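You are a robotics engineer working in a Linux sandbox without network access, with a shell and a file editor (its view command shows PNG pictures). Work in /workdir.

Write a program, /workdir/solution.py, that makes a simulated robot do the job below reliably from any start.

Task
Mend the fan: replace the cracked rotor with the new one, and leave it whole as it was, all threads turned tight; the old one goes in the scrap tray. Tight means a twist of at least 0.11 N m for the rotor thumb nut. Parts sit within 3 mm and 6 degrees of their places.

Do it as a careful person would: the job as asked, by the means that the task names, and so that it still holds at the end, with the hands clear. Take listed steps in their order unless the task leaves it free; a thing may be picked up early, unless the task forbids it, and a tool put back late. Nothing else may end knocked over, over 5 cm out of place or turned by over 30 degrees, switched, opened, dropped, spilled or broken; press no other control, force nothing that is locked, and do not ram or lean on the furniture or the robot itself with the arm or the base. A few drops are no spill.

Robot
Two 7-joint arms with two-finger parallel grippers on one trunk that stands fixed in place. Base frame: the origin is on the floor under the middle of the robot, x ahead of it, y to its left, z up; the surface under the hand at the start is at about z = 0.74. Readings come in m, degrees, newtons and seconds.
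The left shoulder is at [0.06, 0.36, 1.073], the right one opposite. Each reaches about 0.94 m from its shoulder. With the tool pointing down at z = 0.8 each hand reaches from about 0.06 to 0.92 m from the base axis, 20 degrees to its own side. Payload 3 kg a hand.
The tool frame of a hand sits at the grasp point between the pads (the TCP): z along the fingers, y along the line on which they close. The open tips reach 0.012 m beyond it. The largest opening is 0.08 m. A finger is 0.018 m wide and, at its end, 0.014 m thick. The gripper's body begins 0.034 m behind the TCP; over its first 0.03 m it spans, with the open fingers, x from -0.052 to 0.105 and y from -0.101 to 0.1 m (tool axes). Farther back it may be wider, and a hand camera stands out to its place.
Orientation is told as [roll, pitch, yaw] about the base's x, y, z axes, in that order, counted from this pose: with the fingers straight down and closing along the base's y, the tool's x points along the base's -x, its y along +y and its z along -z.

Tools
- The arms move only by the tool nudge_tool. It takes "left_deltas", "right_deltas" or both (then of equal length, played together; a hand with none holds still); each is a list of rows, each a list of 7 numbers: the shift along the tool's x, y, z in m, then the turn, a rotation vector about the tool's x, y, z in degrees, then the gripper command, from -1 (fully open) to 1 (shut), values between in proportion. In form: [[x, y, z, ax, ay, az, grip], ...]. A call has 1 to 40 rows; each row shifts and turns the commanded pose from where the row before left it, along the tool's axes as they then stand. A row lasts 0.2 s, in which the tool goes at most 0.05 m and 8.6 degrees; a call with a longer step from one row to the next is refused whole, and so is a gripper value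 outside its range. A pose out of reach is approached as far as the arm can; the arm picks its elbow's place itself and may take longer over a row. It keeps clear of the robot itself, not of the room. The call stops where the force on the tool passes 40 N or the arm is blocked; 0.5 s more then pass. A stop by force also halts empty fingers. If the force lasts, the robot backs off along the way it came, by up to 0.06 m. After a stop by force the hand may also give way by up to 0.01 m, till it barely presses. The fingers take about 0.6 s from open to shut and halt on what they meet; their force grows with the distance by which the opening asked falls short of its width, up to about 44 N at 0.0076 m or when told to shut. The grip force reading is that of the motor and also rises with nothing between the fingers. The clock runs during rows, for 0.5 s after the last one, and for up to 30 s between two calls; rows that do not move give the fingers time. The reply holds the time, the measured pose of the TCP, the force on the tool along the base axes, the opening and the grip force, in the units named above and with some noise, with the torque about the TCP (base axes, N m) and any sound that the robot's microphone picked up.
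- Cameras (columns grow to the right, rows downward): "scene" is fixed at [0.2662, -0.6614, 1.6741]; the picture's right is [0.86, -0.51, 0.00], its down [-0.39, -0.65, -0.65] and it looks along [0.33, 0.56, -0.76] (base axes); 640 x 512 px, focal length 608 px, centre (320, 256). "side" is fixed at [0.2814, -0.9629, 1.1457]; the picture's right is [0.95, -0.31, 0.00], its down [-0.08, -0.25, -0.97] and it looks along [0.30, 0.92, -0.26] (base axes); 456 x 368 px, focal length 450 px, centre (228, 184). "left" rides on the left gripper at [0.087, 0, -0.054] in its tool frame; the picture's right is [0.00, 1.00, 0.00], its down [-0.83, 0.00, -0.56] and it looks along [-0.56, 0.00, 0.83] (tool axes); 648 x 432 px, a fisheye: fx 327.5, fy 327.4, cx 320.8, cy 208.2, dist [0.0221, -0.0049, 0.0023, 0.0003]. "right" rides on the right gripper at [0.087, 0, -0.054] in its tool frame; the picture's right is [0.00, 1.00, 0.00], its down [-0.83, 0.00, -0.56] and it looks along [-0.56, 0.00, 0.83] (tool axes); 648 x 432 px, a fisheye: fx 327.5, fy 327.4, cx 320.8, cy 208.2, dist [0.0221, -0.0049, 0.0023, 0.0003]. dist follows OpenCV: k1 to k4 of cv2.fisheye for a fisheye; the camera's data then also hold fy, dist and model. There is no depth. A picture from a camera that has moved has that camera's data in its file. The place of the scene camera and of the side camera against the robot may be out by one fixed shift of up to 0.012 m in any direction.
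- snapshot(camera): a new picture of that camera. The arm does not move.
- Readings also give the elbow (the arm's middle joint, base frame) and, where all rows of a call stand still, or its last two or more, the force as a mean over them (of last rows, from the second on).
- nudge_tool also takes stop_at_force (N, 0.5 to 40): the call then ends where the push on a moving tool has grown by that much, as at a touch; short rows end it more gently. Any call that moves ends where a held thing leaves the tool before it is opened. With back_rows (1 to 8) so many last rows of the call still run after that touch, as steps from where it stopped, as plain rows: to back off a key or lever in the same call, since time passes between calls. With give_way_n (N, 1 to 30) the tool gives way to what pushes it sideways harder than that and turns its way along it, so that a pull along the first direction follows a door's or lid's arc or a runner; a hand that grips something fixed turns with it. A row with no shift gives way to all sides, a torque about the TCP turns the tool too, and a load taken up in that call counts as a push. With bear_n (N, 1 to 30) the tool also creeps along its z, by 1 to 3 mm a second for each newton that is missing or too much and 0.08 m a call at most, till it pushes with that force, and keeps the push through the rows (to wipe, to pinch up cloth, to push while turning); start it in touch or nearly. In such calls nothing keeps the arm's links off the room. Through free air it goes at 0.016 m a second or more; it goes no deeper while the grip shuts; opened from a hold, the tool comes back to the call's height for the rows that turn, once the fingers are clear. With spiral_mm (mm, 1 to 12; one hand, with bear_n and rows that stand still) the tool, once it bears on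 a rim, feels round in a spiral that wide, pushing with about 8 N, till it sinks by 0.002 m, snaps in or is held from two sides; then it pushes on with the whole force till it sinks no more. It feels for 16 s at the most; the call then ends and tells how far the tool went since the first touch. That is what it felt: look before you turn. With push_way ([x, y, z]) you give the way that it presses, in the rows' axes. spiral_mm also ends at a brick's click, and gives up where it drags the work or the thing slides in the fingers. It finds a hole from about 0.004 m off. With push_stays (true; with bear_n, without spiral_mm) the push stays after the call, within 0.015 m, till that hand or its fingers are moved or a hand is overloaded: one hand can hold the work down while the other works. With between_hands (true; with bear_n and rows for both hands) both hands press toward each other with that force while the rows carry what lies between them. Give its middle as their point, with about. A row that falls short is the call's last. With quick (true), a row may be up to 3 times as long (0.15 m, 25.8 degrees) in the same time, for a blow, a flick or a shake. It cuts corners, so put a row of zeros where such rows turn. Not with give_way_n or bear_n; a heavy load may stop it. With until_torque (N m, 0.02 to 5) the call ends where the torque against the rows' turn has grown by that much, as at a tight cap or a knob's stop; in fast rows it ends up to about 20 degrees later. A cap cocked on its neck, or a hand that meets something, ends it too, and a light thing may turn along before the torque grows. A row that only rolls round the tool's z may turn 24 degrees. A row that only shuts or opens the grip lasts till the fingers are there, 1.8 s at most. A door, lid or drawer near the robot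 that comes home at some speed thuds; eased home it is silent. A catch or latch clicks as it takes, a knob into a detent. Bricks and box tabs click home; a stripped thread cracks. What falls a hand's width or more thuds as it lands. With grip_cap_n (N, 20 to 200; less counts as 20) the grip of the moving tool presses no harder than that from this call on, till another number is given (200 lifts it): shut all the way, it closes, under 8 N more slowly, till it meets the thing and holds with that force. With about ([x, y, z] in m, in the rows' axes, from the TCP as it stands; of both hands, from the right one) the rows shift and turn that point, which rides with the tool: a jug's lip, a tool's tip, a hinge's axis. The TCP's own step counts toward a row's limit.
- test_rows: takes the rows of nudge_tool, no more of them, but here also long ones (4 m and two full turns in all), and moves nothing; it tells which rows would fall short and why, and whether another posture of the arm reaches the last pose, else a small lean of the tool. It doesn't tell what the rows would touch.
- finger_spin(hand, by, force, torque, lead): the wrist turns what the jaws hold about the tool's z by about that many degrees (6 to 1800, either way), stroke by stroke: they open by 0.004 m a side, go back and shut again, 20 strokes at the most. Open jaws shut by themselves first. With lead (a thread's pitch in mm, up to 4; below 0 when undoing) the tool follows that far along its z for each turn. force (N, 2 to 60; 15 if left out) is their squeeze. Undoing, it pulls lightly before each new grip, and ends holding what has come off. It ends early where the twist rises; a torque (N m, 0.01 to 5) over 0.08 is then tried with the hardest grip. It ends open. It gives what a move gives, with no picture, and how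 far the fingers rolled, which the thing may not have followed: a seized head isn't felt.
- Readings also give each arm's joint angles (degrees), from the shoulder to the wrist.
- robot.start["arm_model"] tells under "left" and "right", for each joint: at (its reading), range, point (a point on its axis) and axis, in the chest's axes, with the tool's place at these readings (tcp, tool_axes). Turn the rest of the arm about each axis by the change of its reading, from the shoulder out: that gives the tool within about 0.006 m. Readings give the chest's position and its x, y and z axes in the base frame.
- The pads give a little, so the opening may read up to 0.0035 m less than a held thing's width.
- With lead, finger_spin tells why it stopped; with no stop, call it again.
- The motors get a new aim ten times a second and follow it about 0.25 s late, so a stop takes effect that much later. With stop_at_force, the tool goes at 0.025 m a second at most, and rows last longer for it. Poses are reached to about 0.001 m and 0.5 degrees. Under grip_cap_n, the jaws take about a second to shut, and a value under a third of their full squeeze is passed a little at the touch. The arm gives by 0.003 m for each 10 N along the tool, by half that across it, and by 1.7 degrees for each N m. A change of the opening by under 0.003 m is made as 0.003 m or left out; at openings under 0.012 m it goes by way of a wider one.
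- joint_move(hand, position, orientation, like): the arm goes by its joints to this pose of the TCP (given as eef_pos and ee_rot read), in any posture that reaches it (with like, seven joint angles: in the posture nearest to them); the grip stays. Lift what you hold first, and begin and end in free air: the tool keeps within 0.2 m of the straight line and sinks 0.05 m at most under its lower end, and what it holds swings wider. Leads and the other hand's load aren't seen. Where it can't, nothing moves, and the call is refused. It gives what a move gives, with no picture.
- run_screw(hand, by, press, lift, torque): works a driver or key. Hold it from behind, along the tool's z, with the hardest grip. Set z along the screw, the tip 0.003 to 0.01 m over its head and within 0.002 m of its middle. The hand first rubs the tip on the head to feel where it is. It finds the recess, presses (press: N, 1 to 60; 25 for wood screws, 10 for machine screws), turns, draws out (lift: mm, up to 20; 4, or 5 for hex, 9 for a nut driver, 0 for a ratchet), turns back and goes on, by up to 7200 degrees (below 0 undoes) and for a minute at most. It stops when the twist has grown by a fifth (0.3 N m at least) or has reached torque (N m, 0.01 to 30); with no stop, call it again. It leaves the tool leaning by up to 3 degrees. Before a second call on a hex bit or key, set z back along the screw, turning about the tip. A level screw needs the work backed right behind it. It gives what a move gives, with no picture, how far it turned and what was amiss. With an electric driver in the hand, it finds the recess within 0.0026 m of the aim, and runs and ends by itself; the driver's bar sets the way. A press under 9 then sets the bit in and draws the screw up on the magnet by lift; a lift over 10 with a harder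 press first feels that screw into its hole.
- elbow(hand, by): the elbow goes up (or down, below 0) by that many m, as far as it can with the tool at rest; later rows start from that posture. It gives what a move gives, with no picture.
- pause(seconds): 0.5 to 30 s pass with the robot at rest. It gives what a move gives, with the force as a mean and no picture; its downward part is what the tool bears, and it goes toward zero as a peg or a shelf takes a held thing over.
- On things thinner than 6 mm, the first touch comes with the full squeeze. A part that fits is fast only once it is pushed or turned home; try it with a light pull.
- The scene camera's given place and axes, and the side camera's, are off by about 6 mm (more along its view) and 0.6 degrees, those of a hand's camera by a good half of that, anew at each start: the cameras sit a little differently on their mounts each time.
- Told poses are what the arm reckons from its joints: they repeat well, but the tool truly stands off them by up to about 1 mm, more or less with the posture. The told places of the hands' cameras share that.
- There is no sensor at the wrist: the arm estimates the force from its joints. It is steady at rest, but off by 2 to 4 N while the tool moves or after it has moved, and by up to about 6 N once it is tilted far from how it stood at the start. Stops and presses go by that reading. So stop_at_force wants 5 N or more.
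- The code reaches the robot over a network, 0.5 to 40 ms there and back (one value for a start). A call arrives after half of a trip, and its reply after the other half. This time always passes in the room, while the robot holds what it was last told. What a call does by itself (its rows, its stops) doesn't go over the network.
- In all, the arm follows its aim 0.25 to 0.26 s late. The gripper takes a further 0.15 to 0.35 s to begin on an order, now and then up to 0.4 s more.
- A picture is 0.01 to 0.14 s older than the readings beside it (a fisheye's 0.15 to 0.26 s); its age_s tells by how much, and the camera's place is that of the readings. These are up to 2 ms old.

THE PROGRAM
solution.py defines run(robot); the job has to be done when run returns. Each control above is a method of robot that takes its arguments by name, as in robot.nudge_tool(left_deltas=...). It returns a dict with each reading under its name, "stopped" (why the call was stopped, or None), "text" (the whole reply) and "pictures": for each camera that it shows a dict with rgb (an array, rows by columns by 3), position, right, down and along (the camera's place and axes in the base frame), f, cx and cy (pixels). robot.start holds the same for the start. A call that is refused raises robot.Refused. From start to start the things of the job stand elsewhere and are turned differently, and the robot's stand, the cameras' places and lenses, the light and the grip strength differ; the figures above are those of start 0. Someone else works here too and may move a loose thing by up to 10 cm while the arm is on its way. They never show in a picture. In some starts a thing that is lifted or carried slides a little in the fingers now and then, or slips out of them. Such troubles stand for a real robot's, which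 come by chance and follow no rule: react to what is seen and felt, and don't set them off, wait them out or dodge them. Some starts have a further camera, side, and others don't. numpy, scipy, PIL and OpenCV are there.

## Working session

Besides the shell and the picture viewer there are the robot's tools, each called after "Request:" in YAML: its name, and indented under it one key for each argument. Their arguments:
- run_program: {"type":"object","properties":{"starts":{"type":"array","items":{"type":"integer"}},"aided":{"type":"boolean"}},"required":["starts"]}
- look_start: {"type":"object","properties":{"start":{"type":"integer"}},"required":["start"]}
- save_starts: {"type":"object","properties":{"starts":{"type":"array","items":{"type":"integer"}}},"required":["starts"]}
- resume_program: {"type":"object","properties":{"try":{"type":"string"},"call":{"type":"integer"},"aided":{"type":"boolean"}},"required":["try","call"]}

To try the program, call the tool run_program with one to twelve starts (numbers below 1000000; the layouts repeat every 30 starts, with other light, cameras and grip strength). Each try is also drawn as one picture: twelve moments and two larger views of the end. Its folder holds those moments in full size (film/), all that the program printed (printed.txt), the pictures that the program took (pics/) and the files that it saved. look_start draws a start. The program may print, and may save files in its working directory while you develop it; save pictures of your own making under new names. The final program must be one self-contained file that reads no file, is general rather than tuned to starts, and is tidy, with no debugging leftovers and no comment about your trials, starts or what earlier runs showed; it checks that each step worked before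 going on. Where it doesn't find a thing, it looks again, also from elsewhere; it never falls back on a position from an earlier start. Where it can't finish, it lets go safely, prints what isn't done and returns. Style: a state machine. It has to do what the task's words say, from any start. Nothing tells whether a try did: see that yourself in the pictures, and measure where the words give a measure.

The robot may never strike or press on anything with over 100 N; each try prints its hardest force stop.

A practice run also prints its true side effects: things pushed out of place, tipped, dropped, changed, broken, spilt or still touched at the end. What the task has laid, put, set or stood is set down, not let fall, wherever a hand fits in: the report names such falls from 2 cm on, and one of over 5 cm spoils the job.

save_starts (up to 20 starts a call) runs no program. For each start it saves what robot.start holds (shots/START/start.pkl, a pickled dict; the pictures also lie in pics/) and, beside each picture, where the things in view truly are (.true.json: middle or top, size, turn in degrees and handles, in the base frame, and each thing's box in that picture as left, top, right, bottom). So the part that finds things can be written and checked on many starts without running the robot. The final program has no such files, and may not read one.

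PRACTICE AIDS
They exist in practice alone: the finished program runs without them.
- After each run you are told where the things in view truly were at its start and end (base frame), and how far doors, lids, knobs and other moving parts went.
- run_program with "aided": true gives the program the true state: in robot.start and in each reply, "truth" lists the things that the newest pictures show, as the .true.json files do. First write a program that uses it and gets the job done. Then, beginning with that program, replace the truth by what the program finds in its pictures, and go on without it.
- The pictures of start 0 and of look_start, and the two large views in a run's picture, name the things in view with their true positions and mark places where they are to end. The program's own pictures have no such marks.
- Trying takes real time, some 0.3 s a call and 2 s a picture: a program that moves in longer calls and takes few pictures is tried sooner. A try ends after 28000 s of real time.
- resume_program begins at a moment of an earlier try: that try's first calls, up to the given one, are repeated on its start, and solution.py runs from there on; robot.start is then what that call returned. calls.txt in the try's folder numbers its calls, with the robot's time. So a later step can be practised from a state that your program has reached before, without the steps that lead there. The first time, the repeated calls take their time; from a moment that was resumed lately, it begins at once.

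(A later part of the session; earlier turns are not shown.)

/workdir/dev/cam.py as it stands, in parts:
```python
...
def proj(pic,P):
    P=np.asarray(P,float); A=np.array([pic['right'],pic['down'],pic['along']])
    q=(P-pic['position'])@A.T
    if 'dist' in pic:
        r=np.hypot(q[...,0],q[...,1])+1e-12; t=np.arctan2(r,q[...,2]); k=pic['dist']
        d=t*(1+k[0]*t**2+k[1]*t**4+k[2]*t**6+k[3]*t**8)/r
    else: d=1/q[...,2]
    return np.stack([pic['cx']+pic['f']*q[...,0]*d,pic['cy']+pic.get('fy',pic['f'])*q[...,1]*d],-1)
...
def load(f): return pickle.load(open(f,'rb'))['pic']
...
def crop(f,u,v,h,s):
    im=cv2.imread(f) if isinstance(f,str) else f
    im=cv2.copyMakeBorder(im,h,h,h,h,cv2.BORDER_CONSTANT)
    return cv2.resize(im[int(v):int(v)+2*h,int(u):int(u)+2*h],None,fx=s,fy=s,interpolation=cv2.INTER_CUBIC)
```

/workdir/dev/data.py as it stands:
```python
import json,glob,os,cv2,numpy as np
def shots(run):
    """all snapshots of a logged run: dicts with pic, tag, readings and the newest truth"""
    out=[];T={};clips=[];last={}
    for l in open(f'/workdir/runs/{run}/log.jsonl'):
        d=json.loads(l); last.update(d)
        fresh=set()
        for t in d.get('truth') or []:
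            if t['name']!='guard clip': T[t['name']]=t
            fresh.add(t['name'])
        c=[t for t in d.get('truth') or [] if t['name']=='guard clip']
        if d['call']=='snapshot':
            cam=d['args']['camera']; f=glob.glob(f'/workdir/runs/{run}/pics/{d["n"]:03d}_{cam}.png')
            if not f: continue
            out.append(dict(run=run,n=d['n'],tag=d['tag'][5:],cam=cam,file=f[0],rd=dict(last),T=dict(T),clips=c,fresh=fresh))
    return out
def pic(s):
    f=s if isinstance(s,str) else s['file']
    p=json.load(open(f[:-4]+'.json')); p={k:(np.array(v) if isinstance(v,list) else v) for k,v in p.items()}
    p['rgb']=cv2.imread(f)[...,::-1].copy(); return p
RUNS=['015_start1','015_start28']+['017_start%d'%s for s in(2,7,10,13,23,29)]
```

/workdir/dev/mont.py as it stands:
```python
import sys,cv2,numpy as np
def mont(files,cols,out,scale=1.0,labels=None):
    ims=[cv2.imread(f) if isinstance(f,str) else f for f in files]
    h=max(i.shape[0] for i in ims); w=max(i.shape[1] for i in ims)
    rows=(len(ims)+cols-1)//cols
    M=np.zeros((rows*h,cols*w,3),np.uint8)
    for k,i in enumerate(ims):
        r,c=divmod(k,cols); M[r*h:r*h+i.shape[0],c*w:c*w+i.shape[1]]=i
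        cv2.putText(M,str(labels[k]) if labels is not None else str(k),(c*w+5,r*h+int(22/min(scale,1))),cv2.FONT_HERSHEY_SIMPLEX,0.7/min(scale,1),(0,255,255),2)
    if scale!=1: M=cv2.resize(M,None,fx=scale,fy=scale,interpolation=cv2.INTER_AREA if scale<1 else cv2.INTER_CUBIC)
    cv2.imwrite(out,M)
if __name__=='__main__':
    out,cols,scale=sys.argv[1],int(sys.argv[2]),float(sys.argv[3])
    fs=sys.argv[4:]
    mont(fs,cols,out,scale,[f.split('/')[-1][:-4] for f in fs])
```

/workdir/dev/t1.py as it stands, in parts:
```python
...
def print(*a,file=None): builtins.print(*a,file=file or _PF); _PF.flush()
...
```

```bash
cd /workdir/dev && python3 - <<'E'
s=open('data.py').read()
s=s.replace("""f=glob.glob(f'/workdir/runs/{run}/pics/{d["n"]:03d}_{cam}.png')
            if not f: continue""","""f=[files[len(out)]]; assert cam in f[0].split('/')[-1]""")
s=s.replace("out=[];T={}","files=[f for f in sorted(glob.glob(f'/workdir/runs/{run}/pics/*.png'),key=lambda f:int(f.split('/')[-1].split('_')[0])) if '/000_' not in f]\n    out=[];T={}")
open('data.py','w').write(s)
E
python3 - <<'E'
from data import *
from mont import mont
S=shots('017_start7'); print(len(S),[(s['tag'],s['cam'][0]) for s in S][:80:1])
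want=['survey','calib','knob','clip on pin','clip pulled','guard on fan','guard lifted','nut on fan','old rotor']
sel=[]
for w in want: sel.append([s for s in S if s['tag']==w][0])
mont([s['file'] for s in sel],3,'/tmp/a.png',1.0,[s['tag'] for s in sel])
E
```

```text
80 [('survey', 'r'), ('survey', 'l'), ('calib', 'l'), ('calib', 'l'), ('calib', 'l'), ('calib', 'l'), ('calib', 'l'), ('survey', 'r'), ('calib', 'r'), ('calib', 'r'), ('calib', 'r'), ('calib', 'r'), ('calib', 'r'), ('knob', 'l'), ('clip on pin', 'r'), ('clip gripped', 'r'), ('clip pulled', 'r'), ('clip over spot', 'r'), ('clip set down', 'r'), ('knob', 'r'), ('clip on pin', 'l'), ('clip gripped', 'l'), ('clip pulled', 'l'), ('clip over spot', 'l'), ('clip set down', 'l'), ('guard on fan', 'l'), ('guard gripped', 'l'), ('guard lifted', 'l'), ('fan guard over spot', 'l'), ('fan guard set down', 'l'), ('nut on fan', 'l'), ('nut off', 'l'), ('rotor thumb nut over spot', 'l'), ('rotor thumb nut set down', 'l'), ('old rotor', 'r'), ('old gripped', 'r'), ('old lifted', 'r'), ('tray', 'r'), ('cracked rotor over spot', 'r'), ('cracked rotor set down', 'r'), ('bare shaft', 'l'), ('new rotor far', 'l'), ('new rotor near', 'l'), ('new rotor gripped', 'l'), ('new rotor lifted', 'l'), ('new rotor over fan', 'l'), ('new rotor aimed', 'l'), ('rotor fitted', 'l'), ('rotor thumb nut far', 'l'), ('rotor thumb nut near', 'l'), ('rotor thumb nut gripped', 'l'), ('rotor thumb nut lifted', 'l'), ('rotor thumb nut over fan', 'l'), ('rotor thumb nut aimed', 'l'), ('tighten', 'l'), ('tighten', 'l'), ('nut fitted', 'l'), ('fan guard far', 'l'), ('fan guard near', 'l'), ('fan guard gripped', 'l'), ('fan guard lifted', 'l'), ('fan guard over fan', 'l'), ('fan guard aimed', 'l'), ('guard fitted', 'l'), ('clip far', 'r'), ('clip near',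 'r'), ('clip gripped', 'r'), ('clip lifted', 'r'), ('knob', 'l'), ('clip over pin', 'r'), ('clip aimed', 'r'), ('clip fitted', 'r'), ('clip far', 'l'), ('clip near', 'l'), ('clip gripped', 'l'), ('clip lifted', 'l'), ('knob', 'r'), ('clip over pin', 'l'), ('clip aimed', 'l'), ('clip fitted', 'l')]
```

View /tmp/a.png

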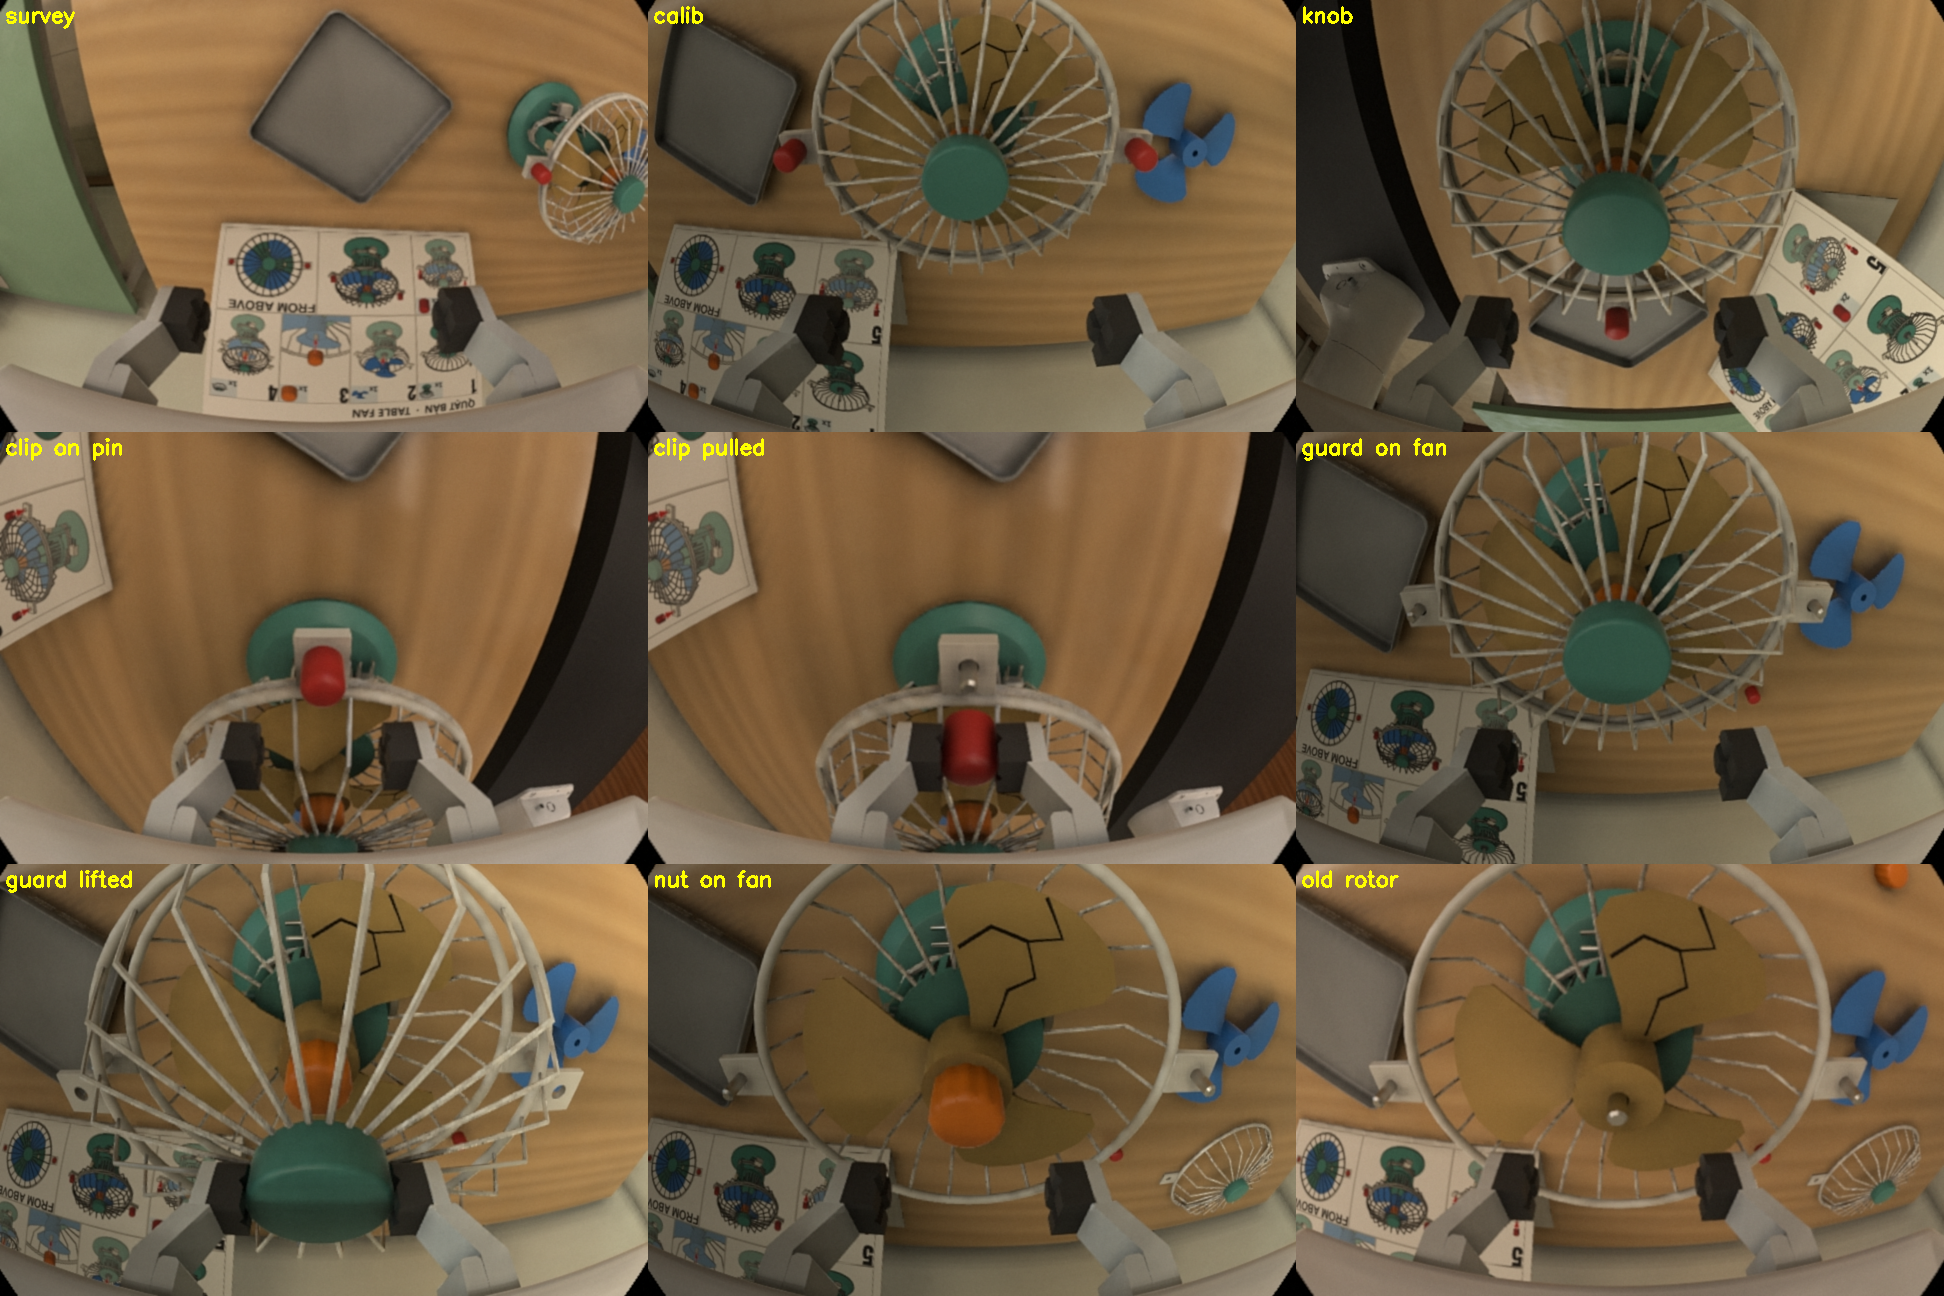

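```bash
cd /workdir/dev && python3 - <<'E'
from data import *
from mont import mont
S=shots('017_start10')
want=['bare shaft','new rotor near','new rotor aimed','rotor fitted','rotor thumb nut aimed','tighten','fan guard far','fan guard aimed','clip near']
sel=[]
for w in want: sel.append([s for s in S if s['tag']==w][0])
mont([s['file'] for s in sel],3,'/tmp/a.png',1.0,[s['tag'] for s in sel])
E
```

```text
(no output)
```

View /tmp/a.png

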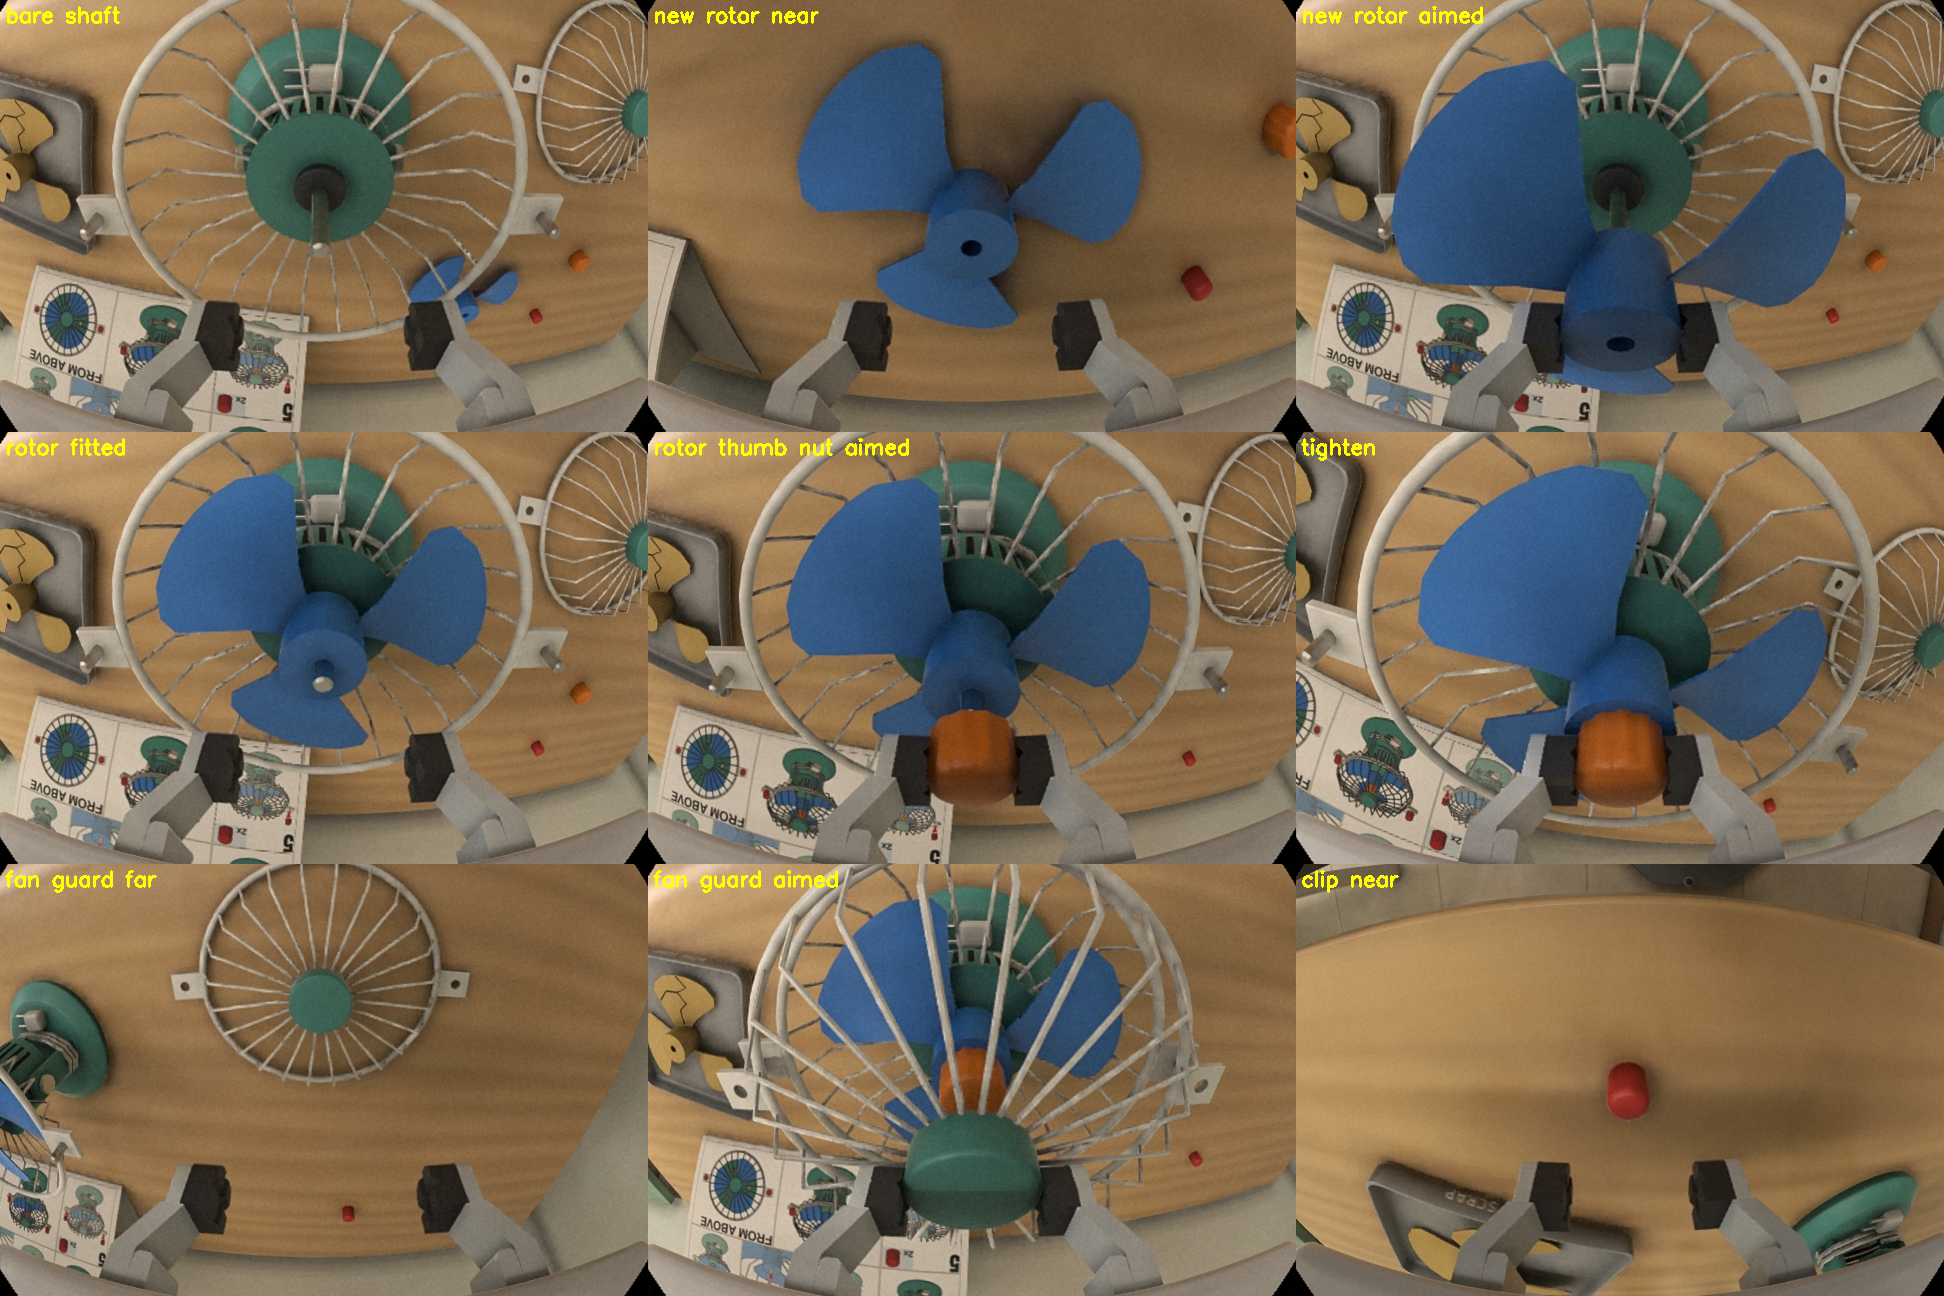

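```bash
cd /workdir/dev && python3 - <<'E'
from data import *
from mont import mont
fs=[f'/workdir/shots/{i}/pics/000_left.png' for i in range(0,40)]
mont(fs,8,'/tmp/a.png',0.37,list(range(40)))
E
```

```text
(no output)
```

View /tmp/a.png

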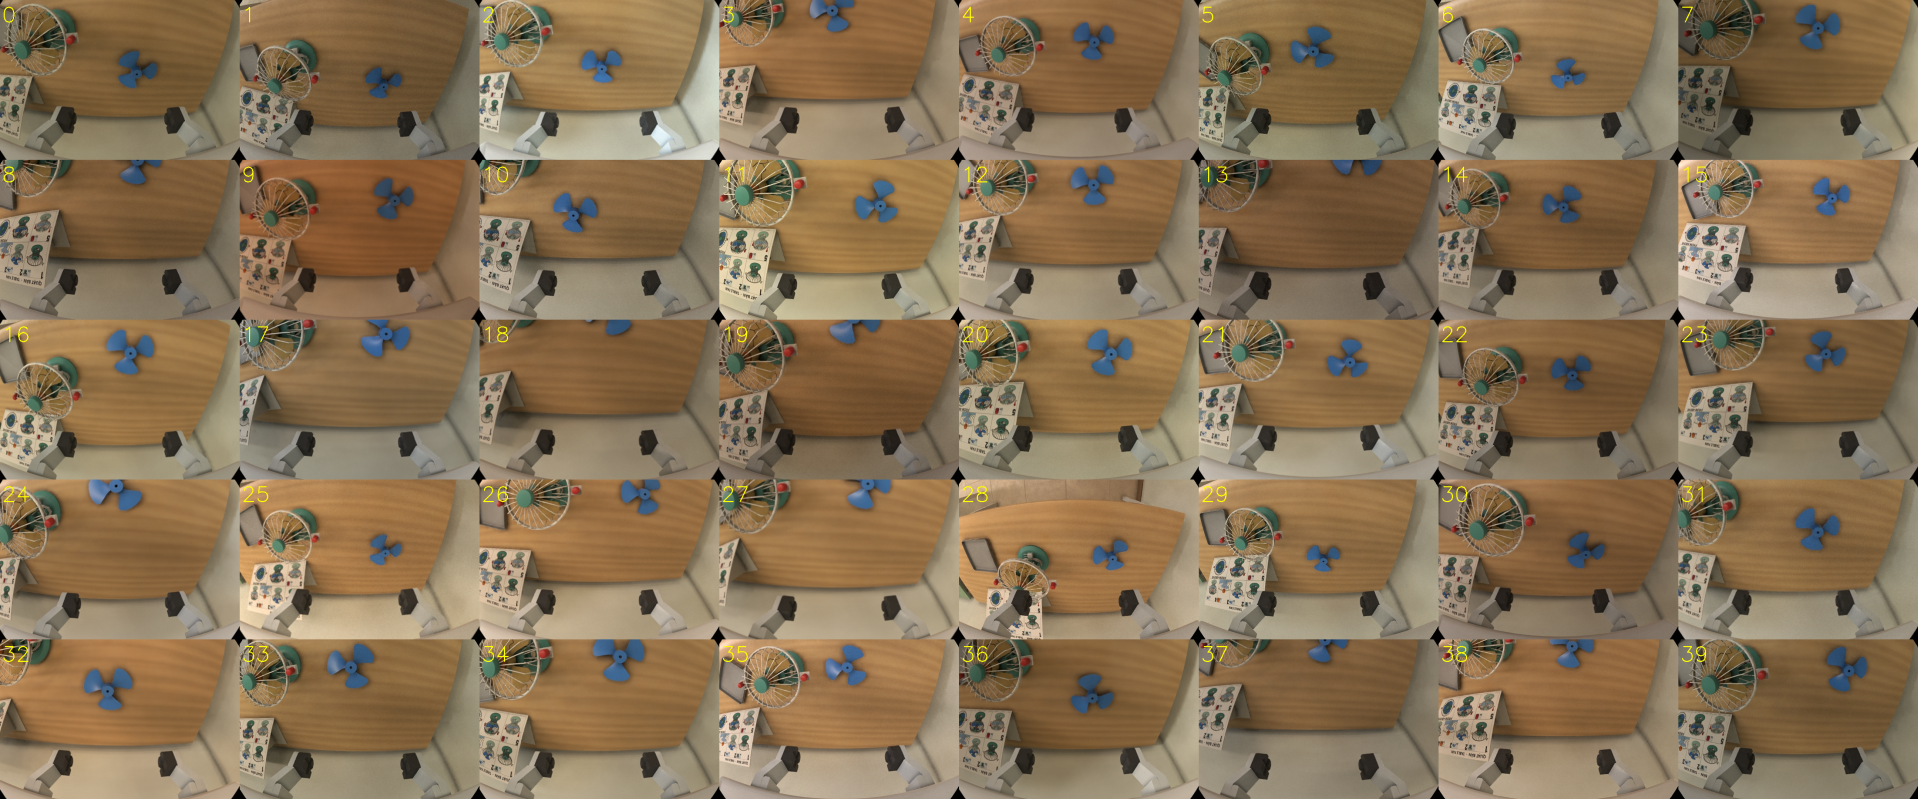

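```bash
cd /workdir/dev && python3 - <<'E'
from data import *
from cam import *
import json
def lc(rgb):
    x=np.log(cv2.GaussianBlur(rgb.astype(np.float32),(0,0),0.8)+6); return np.stack([x[...,0]-x[...,1],x[...,2]-x[...,1],x[...,1]],-1)
def wood(p,L):
    v,u=np.mgrid[4:280:6,4:644:6]; s=L[v,u].reshape(-1,3)
    m=np.median(s,0)
    for r in(0.3,0.15,0.1): m=np.median(s[np.linalg.norm(s[:,:2]-m[:2],axis=1)<r],0)
    return m
R={}
def add(k,p,L,w,X):
    uv=proj(p,np.array(X,float)); u,v=np.round(uv).astype(int)
    if 10<u<638 and 10<v<280: R.setdefault(k,[]).append(L[v,u]-w)
W=[]
for i in range(40):
    for cam in('left','right'):
        f=f'/workdir/shots/{i}/pics/000_{cam}.png'; p=pic(f); L=lc(p['rgb']); w=wood(p,L); W.append(w)
        for t in json.load(open(f[:-4]+'.true.json'))['things']:
            if t['name']=='fan guard': add('knob',p,L,w,[*t['centre'][:2],0.94])
            if t['name']=='guard clip': add('clip',p,L,w,[*t['centre'][:2],0.90])
            if t['name']=='tfan scrap': add('tray',p,L,w,t['top'])
            if t['name']=='new rotor': add('blue',p,L,w,[t['centre'][0],t['centre'][1],0.76])
for r in RUNS:
    S=shots(r); ws={}
    for s in S:
        p=pic(s); L=lc(p['rgb'])
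        if s['cam'] not in ws: ws[s['cam']]=wood(p,L)
        w=ws[s['cam']]
        if s['tag'] in('nut on fan','rotor thumb nut near','rotor thumb nut far','rotor thumb nut lifted'): add('nut',p,L,w,s['T']['rotor thumb nut']['centre'])
        if s['tag'] in('old rotor',): c=s['T']['table fan']['centre']; add('tan',p,L,w,[c[0],c[1]+0.012,0.894]); add('ring',p,L,w,[c[0],c[1]+0.102,0.88]); add('tab',p,L,w,[c[0]-0.008,c[1]+0.124,0.883])
        if s['tag'] in('clip near','fan guard far','nut on fan','calib','bare shaft'): R.setdefault('wood',[]).append(wood(p,L)-w)
np.set_printoptions(precision=2,suppress=True)
print('wood abs',np.percentile(W,[0,10,50,90,100],axis=0).T)
for k,v in R.items(): print(k,len(v),*np.percentile(v,[0,10,50,90,100],axis=0).T)
E
```

```text
wood abs [[ 0.04  0.24  0.28  0.32  0.46]
 [-0.56 -0.48 -0.45 -0.41 -0.13]
 [ 4.45  4.55  4.73  4.89  5.09]]
blue 65 [-1.01 -0.78 -0.7  -0.53  0.83] [0.18 0.73 0.77 0.83 1.01] [-1.95 -0.68 -0.24 -0.08  0.33]
knob 61 [-0.74 -0.73 -0.7  -0.66 -0.57] [0.24 0.26 0.27 0.28 0.3 ] [-0.17 -0.06  0.06  0.16  0.26]
clip 108 [-0.28  0.64  0.8   0.87  0.91] [0.15 0.21 0.26 0.32 0.74] [-1.45 -0.97 -0.78 -0.52 -0.33]
tray 47 [-0.22 -0.21 -0.2  -0.19 -0.13] [0.31 0.32 0.33 0.35 0.36] [-0.21  0.    0.13  0.26  0.3 ]
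wood 122 [-0.18 -0.01 -0.    0.01  0.01] [-0.02 -0.01  0.01  0.02  0.3 ] [-0.37 -0.2  -0.04  0.08  0.25]
nut 24 [0.35 0.36 0.38 0.4  0.4 ] [-0.74 -0.7  -0.6  -0.49 -0.47] [-0.34 -0.31 -0.21 -0.12 -0.07]
tan 8 [-0.03 -0.03 -0.02 -0.    0.02] [-0.18 -0.17 -0.16 -0.15 -0.15] [-0.66 -0.53 -0.35 -0.2  -0.1 ]
ring 8 [-0.21 -0.21 -0.19 -0.17 -0.15] [0.28 0.28 0.29 0.31 0.31] [0.04 0.06 0.17 0.42 0.48]
tab 8 [-0.75 -0.49 -0.19 -0.13 -0.03] [0.09 0.21 0.29 0.62 0.78] [-0.81 -0.38  0.02  0.3   0.43]
```

```bash
cd /workdir/dev && python3 - <<'E'
from data import *
from cam import *
from mont import mont
S=shots('017_start2')
g=lambda t,i=0:[s for s in S if s['tag']==t][i]['file']
ims=[crop(g('clip pulled'),322,280,80,3),crop(g('clip on pin'),322,240,80,3),crop(g('rotor thumb nut over spot'),322,320,80,3),crop(g('guard gripped'),322,310,80,3),
crop(g('guard on fan'),110,175,40,6),crop(g('bare shaft'),100,215,40,6),crop(g('fan guard aimed'),95,225,40,6),crop(g('clip over pin'),322,250,60,4)]
mont(ims,4,'/tmp/a.png',1.0)
E
```

```text
(no output)
```

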